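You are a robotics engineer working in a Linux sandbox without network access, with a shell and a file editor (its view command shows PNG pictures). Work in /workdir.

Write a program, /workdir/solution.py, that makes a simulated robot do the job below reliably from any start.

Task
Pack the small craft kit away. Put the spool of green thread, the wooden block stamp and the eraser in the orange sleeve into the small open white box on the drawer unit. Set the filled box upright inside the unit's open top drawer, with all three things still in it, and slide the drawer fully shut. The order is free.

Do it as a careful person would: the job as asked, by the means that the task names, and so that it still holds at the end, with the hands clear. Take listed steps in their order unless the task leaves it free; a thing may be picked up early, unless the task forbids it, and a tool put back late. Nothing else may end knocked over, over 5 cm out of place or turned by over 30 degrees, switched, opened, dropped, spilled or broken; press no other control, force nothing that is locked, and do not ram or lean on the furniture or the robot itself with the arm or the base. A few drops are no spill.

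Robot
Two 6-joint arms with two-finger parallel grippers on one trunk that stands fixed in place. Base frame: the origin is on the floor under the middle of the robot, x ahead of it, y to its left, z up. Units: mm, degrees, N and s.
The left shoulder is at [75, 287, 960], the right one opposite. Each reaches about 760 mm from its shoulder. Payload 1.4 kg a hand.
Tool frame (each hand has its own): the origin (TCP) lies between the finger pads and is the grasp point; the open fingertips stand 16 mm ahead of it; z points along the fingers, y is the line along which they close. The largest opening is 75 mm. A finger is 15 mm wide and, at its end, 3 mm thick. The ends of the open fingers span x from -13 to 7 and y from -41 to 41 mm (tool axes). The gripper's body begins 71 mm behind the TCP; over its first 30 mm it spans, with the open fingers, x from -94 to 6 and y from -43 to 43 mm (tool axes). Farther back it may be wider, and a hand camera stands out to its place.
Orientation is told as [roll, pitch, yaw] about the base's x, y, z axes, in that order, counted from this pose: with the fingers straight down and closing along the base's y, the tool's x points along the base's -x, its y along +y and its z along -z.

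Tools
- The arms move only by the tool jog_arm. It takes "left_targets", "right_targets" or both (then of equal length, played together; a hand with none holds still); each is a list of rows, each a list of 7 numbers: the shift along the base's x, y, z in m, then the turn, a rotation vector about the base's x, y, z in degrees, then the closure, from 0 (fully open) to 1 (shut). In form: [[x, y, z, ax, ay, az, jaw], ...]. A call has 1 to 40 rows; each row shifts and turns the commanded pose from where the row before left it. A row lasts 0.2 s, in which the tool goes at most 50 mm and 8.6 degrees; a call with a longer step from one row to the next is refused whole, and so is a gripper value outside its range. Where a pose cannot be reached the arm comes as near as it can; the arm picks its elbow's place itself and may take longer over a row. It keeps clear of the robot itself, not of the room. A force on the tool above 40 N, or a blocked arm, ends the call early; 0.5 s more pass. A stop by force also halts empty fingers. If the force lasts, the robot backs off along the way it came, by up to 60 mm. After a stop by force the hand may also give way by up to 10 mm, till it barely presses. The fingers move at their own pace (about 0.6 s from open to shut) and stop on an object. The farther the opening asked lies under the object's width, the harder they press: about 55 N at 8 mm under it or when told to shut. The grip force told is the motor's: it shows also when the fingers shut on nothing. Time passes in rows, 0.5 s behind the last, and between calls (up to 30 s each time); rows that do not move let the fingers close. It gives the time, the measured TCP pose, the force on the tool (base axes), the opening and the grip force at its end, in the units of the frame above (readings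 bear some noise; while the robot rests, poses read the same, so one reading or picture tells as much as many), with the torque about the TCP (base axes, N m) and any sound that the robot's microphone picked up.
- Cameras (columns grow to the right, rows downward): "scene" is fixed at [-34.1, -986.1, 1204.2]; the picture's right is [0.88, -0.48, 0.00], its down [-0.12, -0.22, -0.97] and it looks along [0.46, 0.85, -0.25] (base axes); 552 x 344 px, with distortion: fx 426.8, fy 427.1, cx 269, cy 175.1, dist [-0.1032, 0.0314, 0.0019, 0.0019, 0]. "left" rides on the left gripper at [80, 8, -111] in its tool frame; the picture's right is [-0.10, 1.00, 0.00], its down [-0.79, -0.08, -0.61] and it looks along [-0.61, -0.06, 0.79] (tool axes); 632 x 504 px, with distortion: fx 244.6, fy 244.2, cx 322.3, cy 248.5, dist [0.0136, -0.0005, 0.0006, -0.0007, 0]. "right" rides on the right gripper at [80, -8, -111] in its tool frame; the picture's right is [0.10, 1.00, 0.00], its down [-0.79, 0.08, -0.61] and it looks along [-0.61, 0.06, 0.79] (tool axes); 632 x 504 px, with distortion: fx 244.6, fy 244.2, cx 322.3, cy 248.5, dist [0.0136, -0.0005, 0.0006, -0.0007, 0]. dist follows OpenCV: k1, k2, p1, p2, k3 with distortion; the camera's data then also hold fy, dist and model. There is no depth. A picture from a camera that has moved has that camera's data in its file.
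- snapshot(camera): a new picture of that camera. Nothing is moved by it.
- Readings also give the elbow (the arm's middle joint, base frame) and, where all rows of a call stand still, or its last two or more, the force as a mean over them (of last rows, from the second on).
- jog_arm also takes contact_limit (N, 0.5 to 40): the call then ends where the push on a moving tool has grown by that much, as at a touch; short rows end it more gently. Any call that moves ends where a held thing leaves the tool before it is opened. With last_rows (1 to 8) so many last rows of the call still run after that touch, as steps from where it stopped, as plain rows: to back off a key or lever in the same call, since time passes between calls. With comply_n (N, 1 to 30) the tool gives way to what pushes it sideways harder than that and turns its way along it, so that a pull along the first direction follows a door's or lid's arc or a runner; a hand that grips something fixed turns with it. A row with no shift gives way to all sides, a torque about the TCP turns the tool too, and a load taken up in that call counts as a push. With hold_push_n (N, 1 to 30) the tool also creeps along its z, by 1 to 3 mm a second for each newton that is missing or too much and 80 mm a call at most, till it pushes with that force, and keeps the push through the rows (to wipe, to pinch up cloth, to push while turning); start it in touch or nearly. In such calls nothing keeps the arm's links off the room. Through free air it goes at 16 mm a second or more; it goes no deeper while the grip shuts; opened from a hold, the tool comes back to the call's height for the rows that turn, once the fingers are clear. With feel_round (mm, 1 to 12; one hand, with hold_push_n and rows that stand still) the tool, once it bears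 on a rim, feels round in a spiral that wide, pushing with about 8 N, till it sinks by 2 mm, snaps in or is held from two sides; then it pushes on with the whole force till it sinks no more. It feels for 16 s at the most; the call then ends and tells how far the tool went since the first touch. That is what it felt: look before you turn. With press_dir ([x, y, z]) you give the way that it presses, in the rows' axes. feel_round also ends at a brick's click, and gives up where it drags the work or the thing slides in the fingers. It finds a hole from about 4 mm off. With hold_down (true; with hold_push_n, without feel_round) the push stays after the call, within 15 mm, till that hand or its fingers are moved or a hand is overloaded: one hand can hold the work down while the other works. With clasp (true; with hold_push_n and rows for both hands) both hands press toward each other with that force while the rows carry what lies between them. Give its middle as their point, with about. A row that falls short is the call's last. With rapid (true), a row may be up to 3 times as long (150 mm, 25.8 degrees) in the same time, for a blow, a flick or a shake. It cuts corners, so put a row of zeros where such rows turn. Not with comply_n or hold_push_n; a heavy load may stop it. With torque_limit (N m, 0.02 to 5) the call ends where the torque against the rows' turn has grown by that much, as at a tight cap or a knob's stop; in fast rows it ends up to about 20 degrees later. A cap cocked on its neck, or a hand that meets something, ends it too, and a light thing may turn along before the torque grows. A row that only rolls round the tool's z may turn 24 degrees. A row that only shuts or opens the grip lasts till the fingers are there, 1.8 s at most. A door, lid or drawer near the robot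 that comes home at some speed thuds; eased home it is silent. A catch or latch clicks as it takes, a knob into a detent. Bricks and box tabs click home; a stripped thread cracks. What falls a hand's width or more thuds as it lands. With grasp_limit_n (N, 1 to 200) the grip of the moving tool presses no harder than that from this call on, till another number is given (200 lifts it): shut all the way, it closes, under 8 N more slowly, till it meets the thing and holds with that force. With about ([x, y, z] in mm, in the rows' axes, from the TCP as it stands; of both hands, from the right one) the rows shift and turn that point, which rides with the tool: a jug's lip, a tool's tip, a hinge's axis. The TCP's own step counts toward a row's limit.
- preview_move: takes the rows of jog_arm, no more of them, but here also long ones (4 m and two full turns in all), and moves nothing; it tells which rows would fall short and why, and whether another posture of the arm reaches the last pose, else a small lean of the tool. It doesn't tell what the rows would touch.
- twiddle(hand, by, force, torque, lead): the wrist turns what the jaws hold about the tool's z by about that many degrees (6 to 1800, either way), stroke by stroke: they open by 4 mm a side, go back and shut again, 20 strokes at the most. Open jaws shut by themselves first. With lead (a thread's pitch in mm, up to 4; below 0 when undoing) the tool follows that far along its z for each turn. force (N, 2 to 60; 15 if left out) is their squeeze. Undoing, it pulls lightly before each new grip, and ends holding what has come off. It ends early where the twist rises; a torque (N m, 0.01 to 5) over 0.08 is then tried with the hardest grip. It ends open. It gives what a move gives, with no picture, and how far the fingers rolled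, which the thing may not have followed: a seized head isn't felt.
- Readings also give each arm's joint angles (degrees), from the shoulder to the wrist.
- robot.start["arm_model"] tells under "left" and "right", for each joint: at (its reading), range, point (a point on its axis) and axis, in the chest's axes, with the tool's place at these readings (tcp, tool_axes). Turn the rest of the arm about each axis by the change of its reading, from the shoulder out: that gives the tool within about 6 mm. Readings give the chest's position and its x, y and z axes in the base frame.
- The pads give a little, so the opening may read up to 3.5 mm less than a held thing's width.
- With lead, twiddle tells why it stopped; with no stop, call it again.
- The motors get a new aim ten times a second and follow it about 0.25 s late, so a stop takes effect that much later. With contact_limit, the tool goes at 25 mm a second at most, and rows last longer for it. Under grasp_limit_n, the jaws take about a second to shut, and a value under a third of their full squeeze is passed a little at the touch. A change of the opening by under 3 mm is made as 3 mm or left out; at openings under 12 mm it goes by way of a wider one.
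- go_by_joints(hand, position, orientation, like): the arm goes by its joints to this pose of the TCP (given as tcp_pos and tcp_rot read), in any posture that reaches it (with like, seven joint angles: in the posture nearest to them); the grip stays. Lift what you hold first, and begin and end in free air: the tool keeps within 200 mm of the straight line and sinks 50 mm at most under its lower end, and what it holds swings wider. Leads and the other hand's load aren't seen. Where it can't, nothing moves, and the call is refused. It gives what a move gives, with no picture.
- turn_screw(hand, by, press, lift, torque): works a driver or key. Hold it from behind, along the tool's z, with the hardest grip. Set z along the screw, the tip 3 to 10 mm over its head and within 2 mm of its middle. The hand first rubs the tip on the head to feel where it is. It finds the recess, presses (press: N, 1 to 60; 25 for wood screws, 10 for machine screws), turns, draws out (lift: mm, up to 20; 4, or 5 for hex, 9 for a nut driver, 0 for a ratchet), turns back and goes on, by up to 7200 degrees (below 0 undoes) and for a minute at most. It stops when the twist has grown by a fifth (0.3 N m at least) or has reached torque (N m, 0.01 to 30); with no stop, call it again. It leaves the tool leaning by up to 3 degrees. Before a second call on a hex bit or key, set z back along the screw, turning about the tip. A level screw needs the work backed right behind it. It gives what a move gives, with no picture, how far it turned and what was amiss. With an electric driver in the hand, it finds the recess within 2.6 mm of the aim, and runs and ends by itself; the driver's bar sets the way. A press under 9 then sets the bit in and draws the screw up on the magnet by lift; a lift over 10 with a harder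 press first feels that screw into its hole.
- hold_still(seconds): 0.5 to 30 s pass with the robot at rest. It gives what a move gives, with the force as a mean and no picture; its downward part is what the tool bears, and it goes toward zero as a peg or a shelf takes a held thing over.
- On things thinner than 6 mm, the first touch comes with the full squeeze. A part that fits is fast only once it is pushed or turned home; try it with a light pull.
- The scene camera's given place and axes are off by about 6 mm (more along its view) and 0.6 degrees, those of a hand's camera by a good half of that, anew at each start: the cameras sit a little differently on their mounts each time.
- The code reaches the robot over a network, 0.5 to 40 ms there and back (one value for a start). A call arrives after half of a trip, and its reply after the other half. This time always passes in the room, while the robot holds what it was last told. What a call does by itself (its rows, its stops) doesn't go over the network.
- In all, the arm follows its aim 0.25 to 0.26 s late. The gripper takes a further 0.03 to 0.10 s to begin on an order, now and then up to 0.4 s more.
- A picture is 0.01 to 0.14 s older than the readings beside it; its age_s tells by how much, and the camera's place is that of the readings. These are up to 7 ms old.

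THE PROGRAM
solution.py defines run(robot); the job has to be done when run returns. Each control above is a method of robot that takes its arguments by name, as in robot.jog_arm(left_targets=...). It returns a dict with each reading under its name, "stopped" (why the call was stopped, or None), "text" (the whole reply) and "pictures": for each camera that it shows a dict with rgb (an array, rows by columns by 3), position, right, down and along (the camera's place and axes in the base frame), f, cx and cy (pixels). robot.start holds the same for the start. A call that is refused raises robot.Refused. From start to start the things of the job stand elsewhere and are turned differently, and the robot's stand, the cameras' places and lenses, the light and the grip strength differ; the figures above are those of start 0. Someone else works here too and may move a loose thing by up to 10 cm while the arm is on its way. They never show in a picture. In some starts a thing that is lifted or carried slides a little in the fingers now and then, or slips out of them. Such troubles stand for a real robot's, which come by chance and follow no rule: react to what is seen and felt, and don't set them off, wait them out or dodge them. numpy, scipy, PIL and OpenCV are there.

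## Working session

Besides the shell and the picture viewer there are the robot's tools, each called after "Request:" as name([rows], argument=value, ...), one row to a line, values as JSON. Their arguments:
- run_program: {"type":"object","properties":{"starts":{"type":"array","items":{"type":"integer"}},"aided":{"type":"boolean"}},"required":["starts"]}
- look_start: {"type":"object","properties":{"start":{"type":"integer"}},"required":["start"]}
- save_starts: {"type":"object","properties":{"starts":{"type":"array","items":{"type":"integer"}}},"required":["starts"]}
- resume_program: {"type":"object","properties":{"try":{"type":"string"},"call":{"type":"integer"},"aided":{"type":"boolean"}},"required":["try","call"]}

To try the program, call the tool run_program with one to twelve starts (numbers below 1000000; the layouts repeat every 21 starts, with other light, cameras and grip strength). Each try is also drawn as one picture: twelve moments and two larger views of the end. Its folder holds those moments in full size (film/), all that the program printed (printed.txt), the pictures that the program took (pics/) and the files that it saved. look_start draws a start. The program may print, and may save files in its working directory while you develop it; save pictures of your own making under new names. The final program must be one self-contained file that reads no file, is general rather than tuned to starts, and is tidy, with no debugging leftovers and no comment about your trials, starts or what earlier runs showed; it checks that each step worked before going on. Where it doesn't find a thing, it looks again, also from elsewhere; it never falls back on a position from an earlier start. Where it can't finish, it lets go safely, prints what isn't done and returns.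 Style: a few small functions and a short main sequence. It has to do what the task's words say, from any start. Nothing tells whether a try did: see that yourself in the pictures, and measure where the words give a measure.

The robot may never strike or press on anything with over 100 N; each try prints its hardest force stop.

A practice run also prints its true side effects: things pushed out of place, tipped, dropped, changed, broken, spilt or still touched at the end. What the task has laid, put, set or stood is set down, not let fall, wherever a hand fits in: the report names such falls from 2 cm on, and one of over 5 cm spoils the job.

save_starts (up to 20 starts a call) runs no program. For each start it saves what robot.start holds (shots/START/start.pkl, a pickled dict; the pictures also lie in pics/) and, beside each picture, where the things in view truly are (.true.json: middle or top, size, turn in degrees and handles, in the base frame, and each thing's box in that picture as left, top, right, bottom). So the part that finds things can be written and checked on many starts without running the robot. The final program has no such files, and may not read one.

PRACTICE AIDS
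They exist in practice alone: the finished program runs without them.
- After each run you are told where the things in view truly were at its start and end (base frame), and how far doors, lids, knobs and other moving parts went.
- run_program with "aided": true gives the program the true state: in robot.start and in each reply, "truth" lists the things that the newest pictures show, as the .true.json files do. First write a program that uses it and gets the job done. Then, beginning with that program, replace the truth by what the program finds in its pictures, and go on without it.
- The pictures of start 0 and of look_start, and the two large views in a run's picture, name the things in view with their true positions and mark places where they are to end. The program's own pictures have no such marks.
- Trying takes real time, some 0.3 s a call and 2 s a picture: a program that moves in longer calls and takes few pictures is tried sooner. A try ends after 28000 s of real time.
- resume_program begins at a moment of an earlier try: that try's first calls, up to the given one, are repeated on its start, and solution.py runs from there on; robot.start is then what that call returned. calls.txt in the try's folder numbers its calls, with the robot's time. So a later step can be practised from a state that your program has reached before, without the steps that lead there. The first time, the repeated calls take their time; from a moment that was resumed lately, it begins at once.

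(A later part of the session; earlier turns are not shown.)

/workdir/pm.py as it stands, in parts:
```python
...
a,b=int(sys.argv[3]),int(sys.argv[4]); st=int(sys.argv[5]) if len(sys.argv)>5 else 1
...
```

Request:
run_program(starts=[434,435,436,437,438,439,440,441,442,443,444])

```text
start 434: the program ran to its end; ended at 251 s after 141 calls; force stops 0; side effects: none; picture: runs/046_start434/film.png
truly, at the start (base frame, mm): thread spool middle [683.0, 355.0, 801.0], turned -54.0 degrees; storage box middle [520.0, 324.0, 802.0], turned -20.0 degrees; wood block stamp middle [548.0, 165.0, 793.0], turned 85.0 degrees; eraser middle [475.0, 478.0, 786.0], turned -69.0 degrees; top craft drawer unit drawer inside top [404.0, 220.0, 649.0], turned -45.0 degrees; top craft drawer unit drawer middle [345.0, 161.0, 680.0], slid to 240.0 (shut 0.0, open 335.0); punch plunger middle [593.0, -86.0, 800.0], slid to -0.0 (shut 0.0, open 16.0); punch lever middle [616.0, -63.0, 808.0], turned to -9.0 degrees (shut -9.0, open 2.0); circle punch middle [616.0, -63.0, 784.0], turned -45.0 degrees; orange card strip middle [753.0, -223.0, 760.0], its own corners [[725.0, -291.0, 760.0], [815.0, -184.0, 760.0], [781.0, -155.0, 760.0], [691.0, -262.0, 760.0]], 100% lying open
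truly, at the end (base frame, mm): thread spool middle [551.0, 301.0, 674.0], turned -65.0 degrees; storage box middle [524.0, 319.0, 671.0], turned -30.0 degrees; wood block stamp middle [504.0, 333.0, 666.0], turned 151.0 degrees; eraser middle [504.0, 330.0, 686.0], turned 149.0 degrees; top craft drawer unit drawer inside top [573.0, 390.0, 649.0], turned -45.0 degrees; top craft drawer unit drawer middle [515.0, 331.0, 680.0], slid to -0.0 (shut 0.0, open 335.0); punch plunger middle [593.0, -86.0, 800.0], slid to -0.0 (shut 0.0, open 16.0); punch lever middle [616.0, -63.0, 808.0], turned to -9.0 degrees (shut -9.0, open 2.0); circle punch middle [616.0, -63.0, 784.0], turned -45.0 degrees; orange card strip middle [753.0, -223.0, 760.0], its own corners [[725.0, -291.0, 760.0], [815.0, -184.0, 760.0], [781.0, -155.0, 760.0], [691.0, -262.0, 760.0]], 100% lying open
truly, parts that move: top craft drawer unit drawer slides from 0 (shut) to 335 (open) mm: 240 at the start, -0 to 240 on the way, -0 at the end; punch plunger slides from 0 (shut) to 16 (open) mm: -0 at the start, -0 to -0 on the way, -0 at the end; punch lever turns from -9 (shut) to 2 (open) degrees: -9 at the start, -9 to -9 on the way, -9 at the end; second craft drawer unit drawer slides from 0 (shut) to 335 (open) mm: 0 at the start, 0 to 0 on the way, 0 at the end; stapler arm turns from 0 (shut) to 9 (open) degrees: -0 at the start, -0 to -0 on the way, -0 at the end; press roller turns from 0 (shut) to 360 (open) degrees: 0 at the start, 0 to 0 on the way, 0 at the end; press crank turns from 0 (shut) to 360 (open) degrees: 0 at the start, 0 to 0 on the way, 0 at the end; third craft drawer unit drawer slides from 0 (shut) to 335 (open) mm: 0 at the start, 0 to 0 on the way, 0 at the end
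The kit is packed away.

start 435: the program ran to its end; ended at 279 s after 147 calls; force stops 0; side effects: none; picture: runs/046_start435/film.png
truly, at the start (base frame, mm): thread spool middle [585.0, 573.0, 801.0], turned 62.0 degrees; storage box middle [366.0, 508.0, 802.0], turned 137.0 degrees; wood block stamp middle [528.0, 343.0, 793.0], turned 100.0 degrees; eraser middle [482.0, 580.0, 786.0], turned 121.0 degrees; top craft drawer unit drawer inside top [368.0, 397.0, 649.0], turned -45.0 degrees; top craft drawer unit drawer middle [310.0, 338.0, 680.0], slid to 240.0 (shut 0.0, open 335.0); orange card strip middle [718.0, -46.0, 760.0], its own corners [[690.0, -114.0, 760.0], [780.0, -7.0, 760.0], [745.0, 22.0, 760.0], [655.0, -85.0, 760.0]], 100% lying open; punch plunger middle [558.0, 91.0, 800.0], slid to -0.0 (shut 0.0, open 16.0)
truly, at the end (base frame, mm): thread spool middle [512.0, 494.0, 674.0], turned 133.0 degrees; storage box middle [526.0, 459.0, 671.0], turned 135.0 degrees; wood block stamp middle [541.0, 442.0, 666.0], turned 133.0 degrees; eraser middle [539.0, 443.0, 686.0], turned -29.0 degrees; top craft drawer unit drawer middle [480.0, 508.0, 680.0], slid to -0.0 (shut 0.0, open 335.0); punch plunger middle [558.0, 91.0, 800.0], slid to -0.0 (shut 0.0, open 16.0); punch lever middle [580.0, 114.0, 808.0], turned to -9.0 degrees (shut -9.0, open 2.0); circle punch middle [581.0, 114.0, 784.0], turned -45.0 degrees; orange card strip middle [718.0, -46.0, 760.0], its own corners [[690.0, -114.0, 760.0], [780.0, -7.0, 760.0], [745.0, 22.0, 760.0], [655.0, -85.0, 760.0]], 100% lying open
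truly, parts that move: top craft drawer unit drawer slides from 0 (shut) to 335 (open) mm: 240 at the start, -0 to 240 on the way, -0 at the end; punch plunger slides from 0 (shut) to 16 (open) mm: -0 at the start, -0 to -0 on the way, -0 at the end; punch lever turns from -9 (shut) to 2 (open) degrees: -9 at the start, -9 to -9 on the way, -9 at the end; second craft drawer unit drawer slides from 0 (shut) to 335 (open) mm: 0 at the start, 0 to 0 on the way, 0 at the end; third craft drawer unit drawer slides from 0 (shut) to 335 (open) mm: 0 at the start, 0 to 0 on the way, 0 at the end; stapler arm turns from 0 (shut) to 9 (open) degrees: -0 at the start, -0 to -0 on the way, -0 at the end; press crank turns from 0 (shut) to 360 (open) degrees: 0 at the start, 0 to 0 on the way, 0 at the end; press roller turns from 0 (shut) to 360 (open) degrees: 0 at the start, 0 to 0 on the way, 0 at the end
The kit is packed away.

start 436: the program ran to its end; ended at 570 s after 293 calls; force stops 0; side effects: none; picture: runs/046_start436/film.png
truly, at the start (base frame, mm): thread spool middle [733.0, -36.0, 801.0], turned -72.0 degrees; storage box middle [588.0, 46.0, 802.0], turned -91.0 degrees; wood block stamp middle [626.0, -112.0, 793.0], turned -71.0 degrees; eraser middle [684.0, 82.0, 786.0], turned -100.0 degrees; top craft drawer unit drawer inside top [491.0, 20.0, 649.0], turned -90.0 degrees; top craft drawer unit drawer middle [408.0, 20.0, 680.0], slid to 240.0 (shut 0.0, open 335.0); punch plunger middle [409.0, -330.0, 800.0], slid to -0.0 (shut 0.0, open 16.0); punch lever middle [441.0, -330.0, 808.0], turned to -9.0 degrees (shut -9.0, open 2.0); circle punch middle [441.0, -330.0, 784.0], turned -90.0 degrees
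truly, at the end (base frame, mm): top craft drawer unit drawer middle [648.0, 20.0, 680.0], slid to -0.0 (shut 0.0, open 335.0); punch plunger middle [409.0, -330.0, 800.0], slid to -0.0 (shut 0.0, open 16.0); punch lever middle [441.0, -330.0, 808.0], turned to -9.0 degrees (shut -9.0, open 2.0); circle punch middle [441.0, -330.0, 784.0], turned -90.0 degrees; orange card strip middle [425.0, -540.0, 760.0], its own corners [[357.0, -569.0, 760.0], [497.0, -556.0, 760.0], [493.0, -512.0, 760.0], [353.0, -524.0, 760.0]], 100% lying open; press crank middle [599.0, -485.0, 863.0], turned to 0.0 degrees (shut 0.0, open 360.0)
truly, parts that move: top craft drawer unit drawer slides from 0 (shut) to 335 (open) mm: 240 at the start, -0 to 240 on the way, -0 at the end; punch plunger slides from 0 (shut) to 16 (open) mm: -0 at the start, -0 to -0 on the way, -0 at the end; punch lever turns from -9 (shut) to 2 (open) degrees: -9 at the start, -9 to -9 on the way, -9 at the end; press crank turns from 0 (shut) to 360 (open) degrees: 0 at the start, 0 to 0 on the way, 0 at the end; stapler arm turns from 0 (shut) to 9 (open) degrees: -0 at the start, -0 to -0 on the way, -0 at the end; press roller turns from 0 (shut) to 360 (open) degrees: 0 at the start, 0 to 0 on the way, 0 at the end; second craft drawer unit drawer slides from 0 (shut) to 335 (open) mm: 0 at the start, 0 to 0 on the way, 0 at the end; third craft drawer unit drawer slides from 0 (shut) to 335 (open) mm: 0 at the start, 0 to 0 on the way, 0 at the end
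Starting afresh: the box is not where it was
The kit is packed away.

start 437: the program ran to its end; ended at 493 s after 266 calls; force stops 0; side effects: none; picture: runs/046_start437/film.png
truly, at the start (base frame, mm): thread spool middle [724.0, -106.0, 801.0], turned 164.0 degrees; storage box middle [546.0, 56.0, 802.0], turned 149.0 degrees; wood block stamp middle [575.0, -199.0, 793.0], turned 86.0 degrees; eraser middle [664.0, 43.0, 786.0], turned 70.0 degrees; top craft drawer unit drawer inside top [441.0, -30.0, 649.0], turned -90.0 degrees; top craft drawer unit drawer middle [358.0, -30.0, 680.0], slid to 240.0 (shut 0.0, open 335.0); punch plunger middle [359.0, -380.0, 800.0], slid to -0.0 (shut 0.0, open 16.0); punch lever middle [391.0, -380.0, 808.0], turned to -9.0 degrees (shut -9.0, open 2.0); circle punch middle [391.0, -380.0, 784.0], turned -90.0 degrees; orange card strip middle [375.0, -590.0, 760.0], its own corners [[307.0, -619.0, 760.0], [447.0, -606.0, 760.0], [443.0, -561.0, 760.0], [303.0, -574.0, 760.0]], 100% lying open; press crank middle [549.0, -535.0, 863.0], turned to 0.0 degrees (shut 0.0, open 360.0); brown kraft card middle [385.0, -715.0, 760.0], its own corners [[308.0, -764.0, 760.0], [456.0, -771.0, 760.0], [462.0, -666.0, 760.0], [314.0, -659.0, 760.0]], 100% lying open
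truly, at the end (base frame, mm): thread spool middle [610.0, -74.0, 674.0], turned 61.0 degrees; storage box middle [596.0, -54.0, 671.0], turned 89.0 degrees; wood block stamp middle [585.0, -21.0, 666.0], turned 92.0 degrees; eraser middle [583.0, -29.0, 686.0], turned -93.0 degrees; top craft drawer unit drawer middle [598.0, -30.0, 680.0], slid to -0.0 (shut 0.0, open 335.0); punch plunger middle [359.0, -380.0, 800.0], slid to -0.0 (shut 0.0, open 16.0); punch lever middle [391.0, -380.0, 808.0], turned to -9.0 degrees (shut -9.0, open 2.0); circle punch middle [391.0, -380.0, 784.0], turned -90.0 degrees; press crank middle [549.0, -535.0, 863.0], turned to 0.0 degrees (shut 0.0, open 360.0); orange card strip middle [375.0, -590.0, 760.0], its own corners [[307.0, -619.0, 760.0], [447.0, -606.0, 760.0], [443.0, -561.0, 760.0], [303.0, -574.0, 760.0]], 100% lying open
truly, parts that move: top craft drawer unit drawer slides from 0 (shut) to 335 (open) mm: 240 at the start, -0 to 240 on the way, -0 at the end; punch plunger slides from 0 (shut) to 16 (open) mm: -0 at the start, -0 to -0 on the way, -0 at the end; punch lever turns from -9 (shut) to 2 (open) degrees: -9 at the start, -9 to -9 on the way, -9 at the end; press crank turns from 0 (shut) to 360 (open) degrees: 0 at the start, 0 to 0 on the way, 0 at the end; second craft drawer unit drawer slides from 0 (shut) to 335 (open) mm: 0 at the start, 0 to 0 on the way, 0 at the end; press roller turns from 0 (shut) to 360 (open) degrees: 0 at the start, 0 to 0 on the way, 0 at the end; stapler arm turns from 0 (shut) to 9 (open) degrees: -0 at the start, -0 to -0 on the way, -0 at the end
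Starting afresh: the box is not where it was
The kit is packed away.

start 438: the program ran to its end; ended at 335 s after 180 calls; force stops 0; side effects: none; picture: runs/046_start438/film.png
truly, at the start (base frame, mm): thread spool middle [666.0, -94.0, 801.0], turned -34.0 degrees; storage box middle [642.0, -5.0, 802.0], turned -2.0 degrees; wood block stamp middle [547.0, -134.0, 793.0], turned -74.0 degrees; eraser middle [568.0, 114.0, 786.0], turned 101.0 degrees; top craft drawer unit drawer inside top [441.0, -30.0, 649.0], turned -90.0 degrees; top craft drawer unit drawer middle [358.0, -30.0, 680.0], slid to 240.0 (shut 0.0, open 335.0); punch plunger middle [359.0, -380.0, 800.0], slid to -0.0 (shut 0.0, open 16.0); punch lever middle [391.0, -380.0, 808.0], turned to -9.0 degrees (shut -9.0, open 2.0); circle punch middle [391.0, -380.0, 784.0], turned -90.0 degrees; orange card strip middle [375.0, -590.0, 760.0], its own corners [[307.0, -619.0, 760.0], [447.0, -606.0, 760.0], [443.0, -562.0, 760.0], [303.0, -574.0, 760.0]], 100% lying open; press crank middle [549.0, -535.0, 863.0], turned to 0.0 degrees (shut 0.0, open 360.0); brown kraft card middle [385.0, -715.0, 760.0], its own corners [[308.0, -764.0, 760.0], [456.0, -771.0, 760.0], [462.0, -667.0, 760.0], [314.0, -659.0, 760.0]], 100% lying open
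truly, at the end (base frame, mm): thread spool middle [613.0, -111.0, 674.0], turned -113.0 degrees; storage box middle [598.0, -75.0, 671.0], turned -91.0 degrees; wood block stamp middle [591.0, -76.0, 666.0], turned -107.0 degrees; eraser middle [587.0, -85.0, 686.0], turned 75.0 degrees; top craft drawer unit drawer middle [598.0, -30.0, 680.0], slid to -0.0 (shut 0.0, open 335.0); punch plunger middle [359.0, -380.0, 800.0], slid to -0.0 (shut 0.0, open 16.0); punch lever middle [391.0, -380.0, 808.0], turned to -9.0 degrees (shut -9.0, open 2.0); circle punch middle [391.0, -380.0, 784.0], turned -90.0 degrees; press crank middle [549.0, -535.0, 863.0], turned to 0.0 degrees (shut 0.0, open 360.0); orange card strip middle [375.0, -590.0, 760.0], its own corners [[307.0, -619.0, 760.0], [447.0, -606.0, 760.0], [443.0, -562.0, 760.0], [303.0, -574.0, 760.0]], 100% lying open
truly, parts that move: top craft drawer unit drawer slides from 0 (shut) to 335 (open) mm: 240 at the start, -0 to 240 on the way, -0 at the end; punch plunger slides from 0 (shut) to 16 (open) mm: -0 at the start, -0 to -0 on the way, -0 at the end; punch lever turns from -9 (shut) to 2 (open) degrees: -9 at the start, -9 to -9 on the way, -9 at the end; press crank turns from 0 (shut) to 360 (open) degrees: 0 at the start, 0 to 0 on the way, 0 at the end; press roller turns from 0 (shut) to 360 (open) degrees: 0 at the start, 0 to 0 on the way, 0 at the end; stapler arm turns from 0 (shut) to 9 (open) degrees: -0 at the start, -0 to -0 on the way, -0 at the end; third craft drawer unit drawer slides from 0 (shut) to 335 (open) mm: 0 at the start, 0 to 0 on the way, 0 at the end
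The kit is packed away.

start 439: the program ran to its end; ended at 261 s after 147 calls; force stops 0; side effects: none; picture: runs/046_start439/film.png
truly, at the start (base frame, mm): thread spool middle [662.0, 397.0, 801.0], turned 139.0 degrees; storage box middle [604.0, 526.0, 802.0], turned -52.0 degrees; wood block stamp middle [515.0, 406.0, 793.0], turned 18.0 degrees; eraser middle [434.0, 512.0, 786.0], turned -18.0 degrees; top craft drawer unit drawer inside top [439.0, 326.0, 649.0], turned -45.0 degrees; top craft drawer unit drawer middle [381.0, 267.0, 680.0], slid to 240.0 (shut 0.0, open 335.0); punch plunger middle [629.0, 21.0, 800.0], slid to -0.0 (shut 0.0, open 16.0); punch lever middle [651.0, 43.0, 808.0], turned to -9.0 degrees (shut -9.0, open 2.0); circle punch middle [651.0, 43.0, 784.0], turned -45.0 degrees
truly, at the end (base frame, mm): top craft drawer unit drawer middle [550.0, 437.0, 680.0], slid to -0.0 (shut 0.0, open 335.0); punch plunger middle [629.0, 21.0, 800.0], slid to -0.0 (shut 0.0, open 16.0); punch lever middle [651.0, 43.0, 808.0], turned to -9.0 degrees (shut -9.0, open 2.0); circle punch middle [651.0, 43.0, 784.0], turned -45.0 degrees
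truly, parts that move: top craft drawer unit drawer slides from 0 (shut) to 335 (open) mm: 240 at the start, -0 to 240 on the way, -0 at the end; punch plunger slides from 0 (shut) to 16 (open) mm: -0 at the start, -0 to -0 on the way, -0 at the end; punch lever turns from -9 (shut) to 2 (open) degrees: -9 at the start, -9 to -9 on the way, -9 at the end; second craft drawer unit drawer slides from 0 (shut) to 335 (open) mm: 0 at the start, 0 to 0 on the way, 0 at the end; stapler arm turns from 0 (shut) to 9 (open) degrees: -0 at the start, -0 to -0 on the way, -0 at the end; press roller turns from 0 (shut) to 360 (open) degrees: 0 at the start, 0 to 0 on the way, 0 at the end; press crank turns from 0 (shut) to 360 (open) degrees: 0 at the start, 0 to 0 on the way, 0 at the end; third craft drawer unit drawer slides from 0 (shut) to 335 (open) mm: 0 at the start, 0 to 0 on the way, 0 at the end
The kit is packed away.

start 440: the program ran to its end; ended at 364 s after 202 calls; force stops 0; side effects: none; picture: runs/046_start440/film.png
truly, at the start (base frame, mm): thread spool middle [740.0, -181.0, 801.0], turned 84.0 degrees; storage box middle [688.0, -26.0, 802.0], turned -14.0 degrees; wood block stamp middle [508.0, -142.0, 793.0], turned -79.0 degrees; eraser middle [571.0, 78.0, 786.0], turned -62.0 degrees; top craft drawer unit drawer inside top [441.0, -30.0, 649.0], turned -90.0 degrees; top craft drawer unit drawer middle [358.0, -30.0, 680.0], slid to 240.0 (shut 0.0, open 335.0); punch plunger middle [359.0, -380.0, 800.0], slid to -0.0 (shut 0.0, open 16.0); punch lever middle [391.0, -380.0, 808.0], turned to -9.0 degrees (shut -9.0, open 2.0); circle punch middle [391.0, -380.0, 784.0], turned -90.0 degrees; orange card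 strip middle [375.0, -590.0, 760.0], its own corners [[307.0, -619.0, 760.0], [447.0, -606.0, 760.0], [443.0, -562.0, 760.0], [303.0, -574.0, 760.0]], 100% lying open; press crank middle [549.0, -535.0, 863.0], turned to 0.0 degrees (shut 0.0, open 360.0); brown kraft card middle [385.0, -715.0, 760.0], its own corners [[308.0, -764.0, 760.0], [456.0, -771.0, 760.0], [462.0, -667.0, 760.0], [314.0, -659.0, 760.0]], 100% lying open
truly, at the end (base frame, mm): thread spool middle [597.0, -109.0, 674.0], turned -10.0 degrees; storage box middle [585.0, -85.0, 671.0], turned -91.0 degrees; wood block stamp middle [585.0, -59.0, 666.0], turned -90.0 degrees; eraser middle [583.0, -65.0, 686.0], turned -142.0 degrees; top craft drawer unit drawer middle [598.0, -30.0, 680.0], slid to -0.0 (shut 0.0, open 335.0); punch plunger middle [359.0, -380.0, 800.0], slid to -0.0 (shut 0.0, open 16.0); punch lever middle [391.0, -380.0, 808.0], turned to -9.0 degrees (shut -9.0, open 2.0); circle punch middle [391.0, -380.0, 784.0], turned -90.0 degrees; press crank middle [549.0, -535.0, 863.0], turned to 0.0 degrees (shut 0.0, open 360.0); orange card strip middle [375.0, -590.0, 760.0], its own corners [[307.0, -619.0, 760.0], [447.0, -606.0, 760.0], [443.0, -562.0, 760.0], [303.0, -574.0, 760.0]], 100% lying open
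truly, parts that move: top craft drawer unit drawer slides from 0 (shut) to 335 (open) mm: 240 at the start, -0 to 240 on the way, -0 at the end; punch plunger slides from 0 (shut) to 16 (open) mm: -0 at the start, -0 to -0 on the way, -0 at the end; punch lever turns from -9 (shut) to 2 (open) degrees: -9 at the start, -9 to -9 on the way, -9 at the end; press crank turns from 0 (shut) to 360 (open) degrees: 0 at the start, 0 to 0 on the way, 0 at the end; stapler arm turns from 0 (shut) to 9 (open) degrees: -0 at the start, -0 to -0 on the way, -0 at the end; press roller turns from 0 (shut) to 360 (open) degrees: 0 at the start, 0 to 0 on the way, 0 at the end
The kit is packed away.

start 441: the program ran to its end; ended at 373 s after 209 calls; force stops 0; side effects: none; picture: runs/046_start441/film.png
truly, at the start (base frame, mm): thread spool middle [699.0, -114.0, 801.0], turned -1.0 degrees; storage box middle [733.0, -1.0, 802.0], turned -165.0 degrees; wood block stamp middle [562.0, -57.0, 793.0], turned -13.0 degrees; eraser middle [708.0, 125.0, 786.0], turned -43.0 degrees; top craft drawer unit drawer inside top [491.0, -30.0, 649.0], turned -90.0 degrees; top craft drawer unit drawer middle [408.0, -30.0, 680.0], slid to 240.0 (shut 0.0, open 335.0); punch plunger middle [409.0, -380.0, 800.0], slid to -0.0 (shut 0.0, open 16.0); punch lever middle [441.0, -380.0, 808.0], turned to -9.0 degrees (shut -9.0, open 2.0); circle punch middle [441.0, -380.0, 784.0], turned -90.0 degrees
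truly, at the end (base frame, mm): thread spool middle [630.0, -102.0, 674.0], turned -56.0 degrees; storage box middle [634.0, -69.0, 671.0], turned 88.0 degrees; wood block stamp middle [637.0, -45.0, 666.0], turned -92.0 degrees; eraser middle [633.0, -45.0, 686.0], turned -94.0 degrees; top craft drawer unit drawer middle [648.0, -30.0, 680.0], slid to -0.0 (shut 0.0, open 335.0); punch plunger middle [409.0, -380.0, 800.0], slid to -0.0 (shut 0.0, open 16.0); punch lever middle [441.0, -380.0, 808.0], turned to -9.0 degrees (shut -9.0, open 2.0); circle punch middle [441.0, -380.0, 784.0], turned -90.0 degrees; orange card strip middle [425.0, -590.0, 760.0], its own corners [[357.0, -619.0, 760.0], [497.0, -606.0, 760.0], [493.0, -562.0, 760.0], [353.0, -574.0, 760.0]], 100% lying open; press crank middle [599.0, -535.0, 863.0], turned to 0.0 degrees (shut 0.0, open 360.0)
truly, parts that move: top craft drawer unit drawer slides from 0 (shut) to 335 (open) mm: 240 at the start, -0 to 240 on the way, -0 at the end; punch plunger slides from 0 (shut) to 16 (open) mm: -0 at the start, -0 to -0 on the way, -0 at the end; punch lever turns from -9 (shut) to 2 (open) degrees: -9 at the start, -9 to -9 on the way, -9 at the end; press crank turns from 0 (shut) to 360 (open) degrees: 0 at the start, 0 to 0 on the way, 0 at the end; stapler arm turns from 0 (shut) to 9 (open) degrees: -0 at the start, -0 to -0 on the way, -0 at the end; press roller turns from 0 (shut) to 360 (open) degrees: 0 at the start, 0 to 0 on the way, 0 at the end; third craft drawer unit drawer slides from 0 (shut) to 335 (open) mm: 0 at the start, 0 to 0 on the way, 0 at the end
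Starting afresh: the spool lies elsewhere now
The kit is packed away.

start 442: the program ran to its end; ended at 362 s after 210 calls; force stops 0; side effects: none; picture: runs/046_start442/film.png
truly, at the start (base frame, mm): thread spool middle [684.0, -128.0, 801.0], turned 43.0 degrees; storage box middle [708.0, 14.0, 802.0], turned -7.0 degrees; wood block stamp middle [612.0, -110.0, 793.0], turned 28.0 degrees; eraser middle [696.0, 168.0, 786.0], turned 136.0 degrees; top craft drawer unit drawer inside top [541.0, 20.0, 649.0], turned -90.0 degrees; top craft drawer unit drawer middle [458.0, 20.0, 680.0], slid to 240.0 (shut 0.0, open 335.0); punch plunger middle [459.0, -330.0, 800.0], slid to -0.0 (shut 0.0, open 16.0); punch lever middle [491.0, -330.0, 808.0], turned to -9.0 degrees (shut -9.0, open 2.0); orange card strip middle [475.0, -540.0, 760.0], its own corners [[407.0, -569.0, 760.0], [547.0, -556.0, 760.0], [543.0, -511.0, 760.0], [403.0, -524.0, 760.0]], 100% lying open; circle punch middle [491.0, -330.0, 784.0], turned -90.0 degrees; brown kraft card middle [485.0, -665.0, 760.0], its own corners [[408.0, -714.0, 760.0], [556.0, -721.0, 760.0], [562.0, -616.0, 760.0], [414.0, -609.0, 760.0]], 100% lying open; press crank middle [649.0, -485.0, 863.0], turned to 0.0 degrees (shut 0.0, open 360.0)
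truly, at the end (base frame, mm): thread spool middle [693.0, -14.0, 674.0], turned -61.0 degrees; storage box middle [703.0, -29.0, 671.0], turned -77.0 degrees; wood block stamp middle [697.0, -61.0, 678.0], turned -141.0 degrees; top craft drawer unit drawer inside top [781.0, 20.0, 649.0], turned -90.0 degrees; top craft drawer unit drawer middle [698.0, 20.0, 680.0], slid to 0.0 (shut 0.0, open 335.0); punch plunger middle [459.0, -330.0, 800.0], slid to -0.0 (shut 0.0, open 16.0); punch lever middle [491.0, -330.0, 808.0], turned to -9.0 degrees (shut -9.0, open 2.0); circle punch middle [491.0, -330.0, 784.0], turned -90.0 degrees; orange card strip middle [475.0, -540.0, 760.0], its own corners [[407.0, -569.0, 760.0], [547.0, -556.0, 760.0], [543.0, -511.0, 760.0], [403.0, -524.0, 760.0]], 100% lying open
truly, parts that move: top craft drawer unit drawer slides from 0 (shut) to 335 (open) mm: 240 at the start, -0 to 240 on the way, 0 at the end; punch plunger slides from 0 (shut) to 16 (open) mm: -0 at the start, -0 to -0 on the way, -0 at the end; punch lever turns from -9 (shut) to 2 (open) degrees: -9 at the start, -9 to -9 on the way, -9 at the end; press crank turns from 0 (shut) to 360 (open) degrees: 0 at the start, 0 to 0 on the way, 0 at the end; second craft drawer unit drawer slides from 0 (shut) to 335 (open) mm: 0 at the start, 0 to 0 on the way, 0 at the end; third craft drawer unit drawer slides from 0 (shut) to 335 (open) mm: 0 at the start, 0 to 0 on the way, 0 at the end; press roller turns from 0 (shut) to 360 (open) degrees: 0 at the start, 0 to 0 on the way, 0 at the end; stapler arm turns from 0 (shut) to 9 (open) degrees: -0 at the start, -0 to -0 on the way, -0 at the end
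The kit is packed away.

start 443: the program ran to its end; ended at 262 s after 137 calls; force stops 0; side effects: none; picture: runs/046_start443/film.png
truly, at the start (base frame, mm): thread spool middle [720.0, 467.0, 801.0], turned -62.0 degrees; storage box middle [528.0, 498.0, 802.0], turned 100.0 degrees; wood block stamp middle [557.0, 307.0, 793.0], turned 154.0 degrees; eraser middle [479.0, 617.0, 786.0], turned -158.0 degrees; top craft drawer unit drawer inside top [439.0, 326.0, 649.0], turned -45.0 degrees; top craft drawer unit drawer middle [381.0, 267.0, 680.0], slid to 240.0 (shut 0.0, open 335.0); punch plunger middle [629.0, 21.0, 800.0], slid to -0.0 (shut 0.0, open 16.0); punch lever middle [651.0, 43.0, 808.0], turned to -9.0 degrees (shut -9.0, open 2.0)
truly, at the end (base frame, mm): top craft drawer unit drawer middle [550.0, 437.0, 680.0], slid to -0.0 (shut 0.0, open 335.0); punch plunger middle [629.0, 21.0, 800.0], slid to -0.0 (shut 0.0, open 16.0); punch lever middle [651.0, 43.0, 808.0], turned to -9.0 degrees (shut -9.0, open 2.0); circle punch middle [651.0, 43.0, 784.0], turned -45.0 degrees
truly, parts that move: top craft drawer unit drawer slides from 0 (shut) to 335 (open) mm: 240 at the start, -0 to 240 on the way, -0 at the end; punch plunger slides from 0 (shut) to 16 (open) mm: -0 at the start, -0 to -0 on the way, -0 at the end; punch lever turns from -9 (shut) to 2 (open) degrees: -9 at the start, -9 to -9 on the way, -9 at the end; second craft drawer unit drawer slides from 0 (shut) to 335 (open) mm: 0 at the start, 0 to 0 on the way, 0 at the end; stapler arm turns from 0 (shut) to 9 (open) degrees: -0 at the start, -0 to -0 on the way, -0 at the end; press roller turns from 0 (shut) to 360 (open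) degrees: 0 at the start, 0 to 0 on the way, 0 at the end; press crank turns from 0 (shut) to 360 (open) degrees: 0 at the start, 0 to 0 on the way, 0 at the end; third craft drawer unit drawer slides from 0 (shut) to 335 (open) mm: 0 at the start, 0 to 0 on the way, 0 at the end
The kit is packed away.

start 444: the program ran to its end; ended at 422 s after 211 calls; force stops 0; side effects: none; picture: runs/046_start444/film.png
truly, at the start (base frame, mm): thread spool middle [804.0, -103.0, 801.0], turned 154.0 degrees; storage box middle [604.0, -7.0, 802.0], turned -81.0 degrees; wood block stamp middle [735.0, -127.0, 793.0], turned -156.0 degrees; eraser middle [667.0, 144.0, 786.0], turned -57.0 degrees; top craft drawer unit drawer inside top [491.0, 20.0, 649.0], turned -90.0 degrees; top craft drawer unit drawer middle [408.0, 20.0, 680.0], slid to 240.0 (shut 0.0, open 335.0); punch plunger middle [409.0, -330.0, 800.0], slid to -0.0 (shut 0.0, open 16.0); punch lever middle [441.0, -330.0, 808.0], turned to -9.0 degrees (shut -9.0, open 2.0); circle punch middle [441.0, -330.0, 784.0], turned -90.0 degrees
truly, at the end (base frame, mm): top craft drawer unit drawer middle [648.0, 20.0, 680.0], slid to -0.0 (shut 0.0, open 335.0); punch lever middle [441.0, -330.0, 808.0], turned to -9.0 degrees (shut -9.0, open 2.0); circle punch middle [441.0, -330.0, 784.0], turned -90.0 degrees; orange card strip middle [425.0, -540.0, 760.0], its own corners [[357.0, -569.0, 760.0], [497.0, -556.0, 760.0], [493.0, -511.0, 760.0], [353.0, -524.0, 760.0]], 100% lying open; press crank middle [599.0, -485.0, 863.0], turned to 0.0 degrees (shut 0.0, open 360.0)
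truly, parts that move: top craft drawer unit drawer slides from 0 (shut) to 335 (open) mm: 240 at the start, -0 to 240 on the way, -0 at the end; punch plunger slides from 0 (shut) to 16 (open) mm: -0 at the start, -0 to -0 on the way, -0 at the end; punch lever turns from -9 (shut) to 2 (open) degrees: -9 at the start, -9 to -9 on the way, -9 at the end; press crank turns from 0 (shut) to 360 (open) degrees: 0 at the start, 0 to 0 on the way, 0 at the end; press roller turns from 0 (shut) to 360 (open) degrees: 0 at the start, 0 to 0 on the way, 0 at the end; stapler arm turns from 0 (shut) to 9 (open) degrees: -0 at the start, -0 to -0 on the way, -0 at the end; third craft drawer unit drawer slides from 0 (shut) to 335 (open) mm: 0 at the start, 0 to 0 on the way, 0 at the end
The kit is packed away.
```

```bash
cd /workdir && cat ends.py pm.py; python ends.py 46 436 439 442 443 444 437; ls runs/046_start436/pics | wc -l; ls runs/046_start437/pics | wc -l
```

```text
"""montage: the last hand picture of each try that shows the box in the drawer (3rd from the last look before the push)"""
import sys,glob,re,cv2,numpy as np,json
ims=[]
for d in sorted(glob.glob(f'runs/{int(sys.argv[1]):03d}_start*')):
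    if len(sys.argv)>2 and d.split('start')[1] not in sys.argv[2:]: continue
    fs=[f for f in sorted(glob.glob(d+'/pics/*.png')) if 'scene' not in f]
    best=None
    for f in fs[::-1][:9]:
        j=json.load(open(f[:-4]+'.json'))
        im=cv2.imread(f); t=np.log(cv2.GaussianBlur(im,(0,0),1).astype(float)+10)
        g=(t[...,1]-.5*(t[...,0]+t[...,2]))>.14
        o=(t[...,2]-t[...,0]>.55)&(t[...,2]-t[...,1]>.3)
        v=-j['along'][2]
        if best is None or v>best[0]+.02: best=(v,f,im)
    im=best[2][::-1,::-1][20:420,90:540].copy()
    cv2.putText(im,d.split('start')[1]+' '+best[1].split('/')[-1][:3],(5,22),0,.7,(0,0,255),2); ims.append(im)
while len(ims)%4: ims.append(ims[0]*0)
cv2.imwrite('viz/a.png',np.vstack([np.hstack(ims[i:i+4]) for i in range(0,len(ims),4)]))
"""python pm.py RUN START first last [step]: montage of the program's own pictures by index"""
import sys,glob,cv2,numpy as np
d=f'runs/{int(sys.argv[1]):03d}_start{sys.argv[2]}'
fs=[f for f in sorted(glob.glob(d+'/pics/*.png')) if 'scene' not in f][2:]
print(len(fs))
a,b=int(sys.argv[3]),int(sys.argv[4]); st=int(sys.argv[5]) if len(sys.argv)>5 else 1
ims=[]
for i in list(range(len(fs)))[a:b or None:st]:
    im=cv2.imread(fs[i])[::-1,::-1][124:504,66:566].copy(); cv2.putText(im,f'{i} '+fs[i].split('/')[-1][:5],(5,22),0,.7,(0,0,255),2); ims.append(im)
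c=4 if len(ims)<=16 else 6
while len(ims)%c: ims.append(ims[0]*0)
im=np.vstack([np.hstack(ims[i:i+c]) for i in range(0,len(ims),c)])
cv2.imwrite(sys.argv[6] if len(sys.argv)>6 else 'viz/a.png',cv2.resize(im,None,fx=1800/im.shape[1],fy=1800/im.shape[1],interpolation=cv2.INTER_AREA))
110
94
```

View /workdir/viz/a.png

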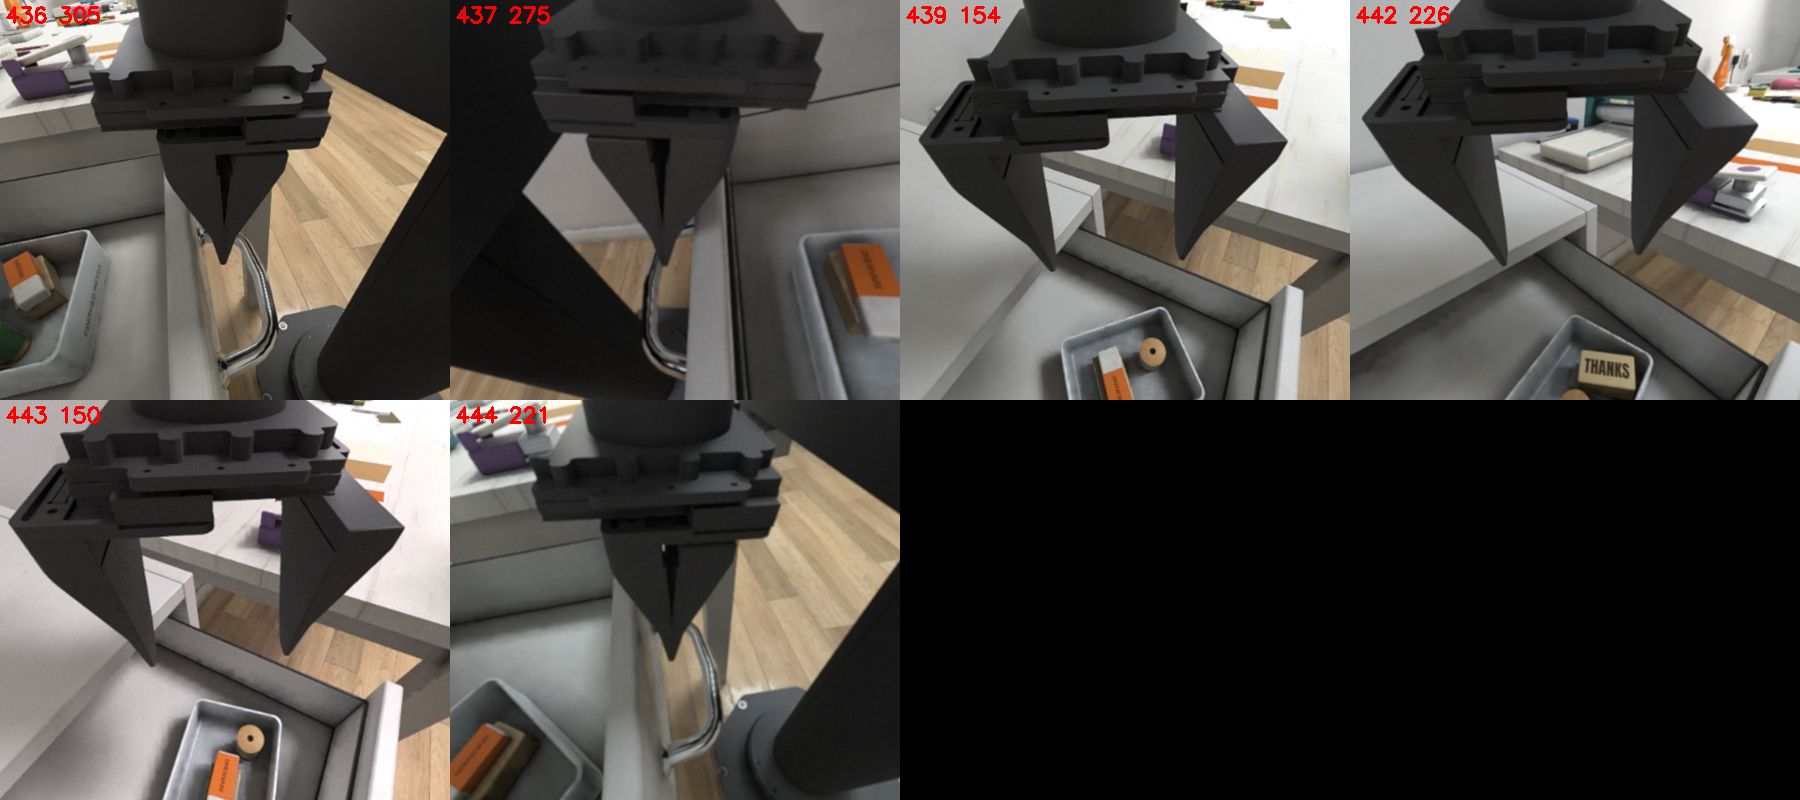

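```bash
cd /workdir && cat > /tmp/last.py <<'EOF'
"""python /tmp/last.py RUN starts...: the two hand pictures before the fingers shut for the push"""
import sys,glob,cv2,numpy as np
ims=[]
for st in sys.argv[2:]:
    d=f'runs/{int(sys.argv[1]):03d}_start{st}'
    fs=[f for f in sorted(glob.glob(d+'/pics/*.png')) if 'scene' not in f]
    for f in fs[-4:-2]:
        im=cv2.imread(f)[::-1,::-1][154:504,91:541].copy(); cv2.putText(im,st+' '+f.split('/')[-1][:5],(5,22),0,.7,(0,0,255),2); ims.append(im)
while len(ims)%4: ims.append(ims[0]*0)
cv2.imwrite('viz/a.png',np.vstack([np.hstack(ims[i:i+4]) for i in range(0,len(ims),4)]))
EOF
python /tmp/last.py 46 436 439 442 443 444 437
```

```text
(no output)
```

View /workdir/viz/a.png

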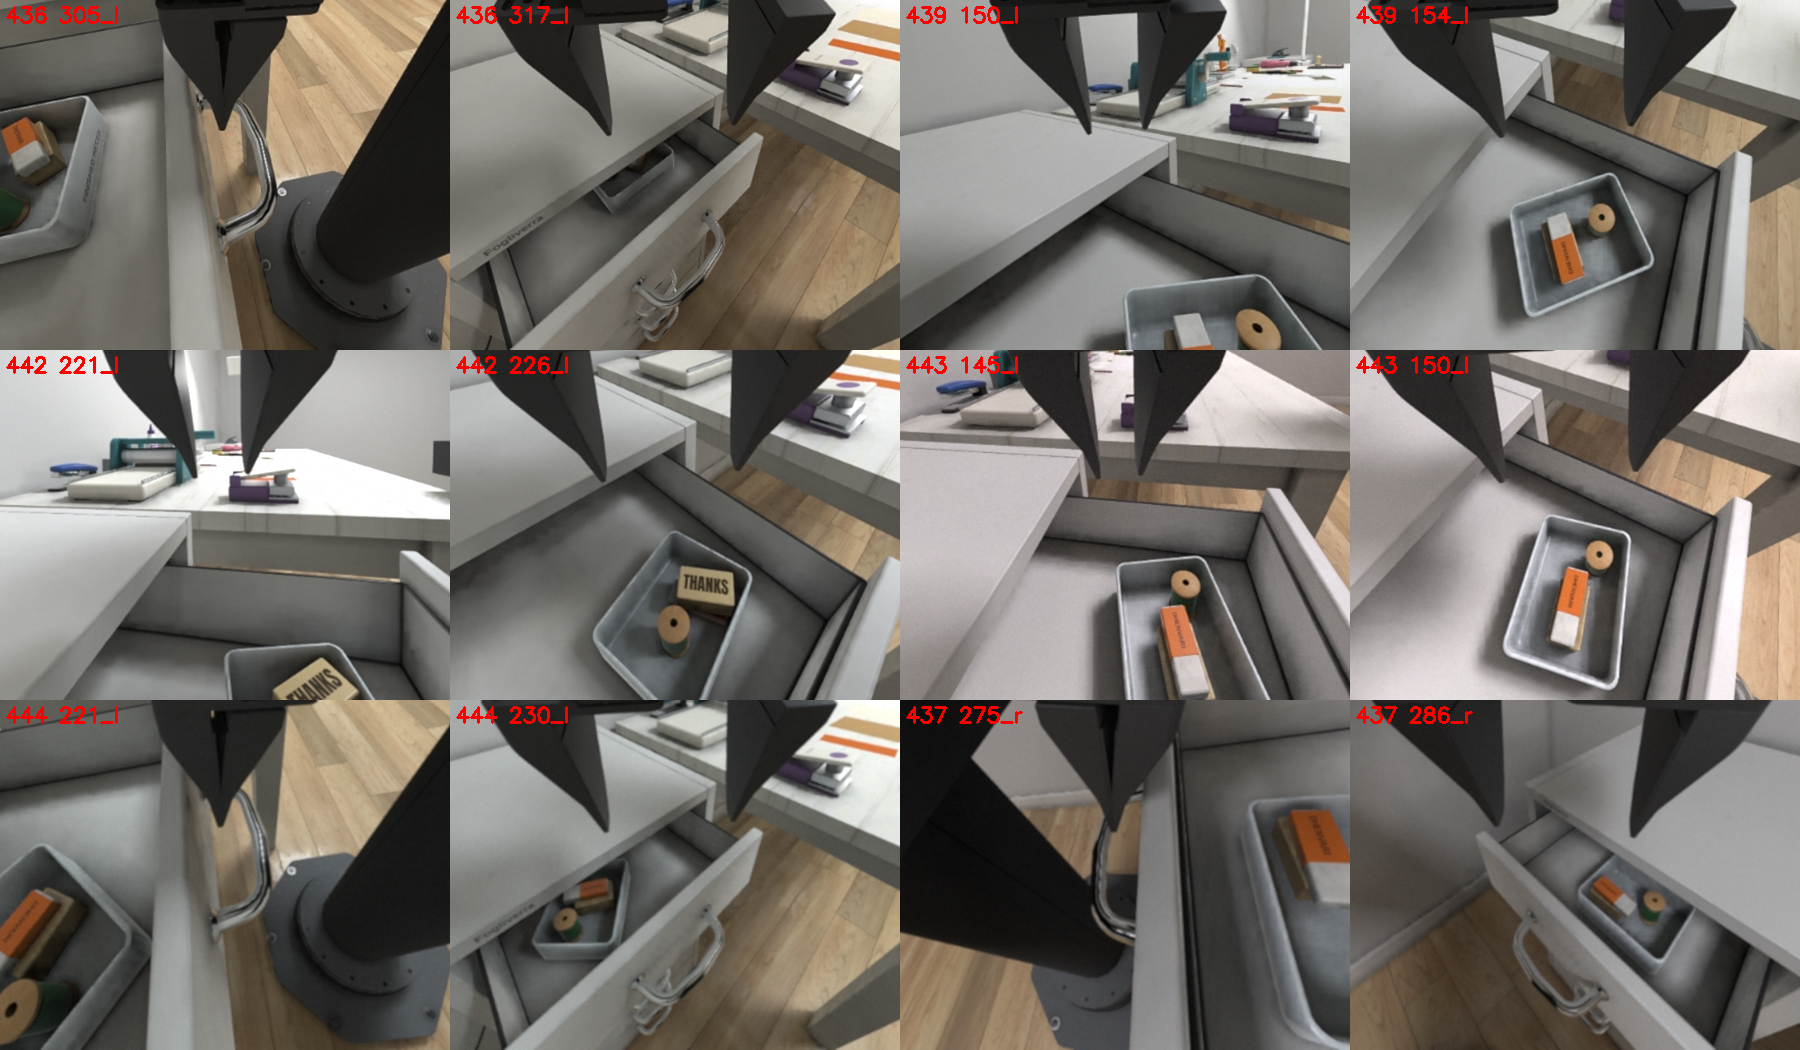

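```bash
cd /workdir && python - <<'EOF'
import glob,cv2,numpy as np
fs=[f for f in sorted(glob.glob('runs/046_start442/pics/*.png')) if 'scene' not in f]
ims=[]
for f in fs[-3:-2]:
    im=cv2.imread(f)[::-1,::-1][320:504,220:420]; ims.append(cv2.resize(im,None,fx=4,fy=4,interpolation=cv2.INTER_CUBIC))
cv2.imwrite('viz/b.png',np.hstack(ims))
EOF
python pm.py 46 436 0 54 1 viz/c.png; python pm.py 46 437 0 48 1 viz/d.png
```

```text
51
43
```

View /workdir/viz/b.png

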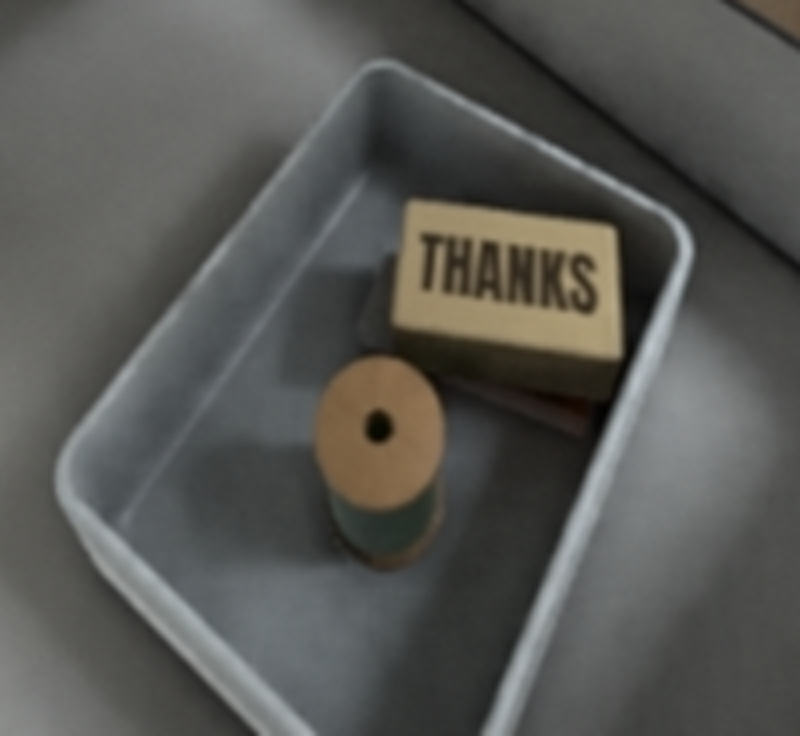

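View /workdir/viz/c.png

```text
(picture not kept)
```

```bash
cd /workdir && python pm.py 46 437 0 16 1 viz/d.png; cp solution.py good_r46.py; rm -rf /tmp/parts_r46; cp -r parts /tmp/parts_r46; grep -il "thud\|left the tool" runs/046_start*/calls.txt runs/046_start*/printed.txt; head -5 runs/046_start437/calls.txt
```

```text
43
1 0.1 s snapshot
2 7.6 s jog_arm
3 8.6 s hold_still
4 8.7 s snapshot
5 16.2 s jog_arm
```

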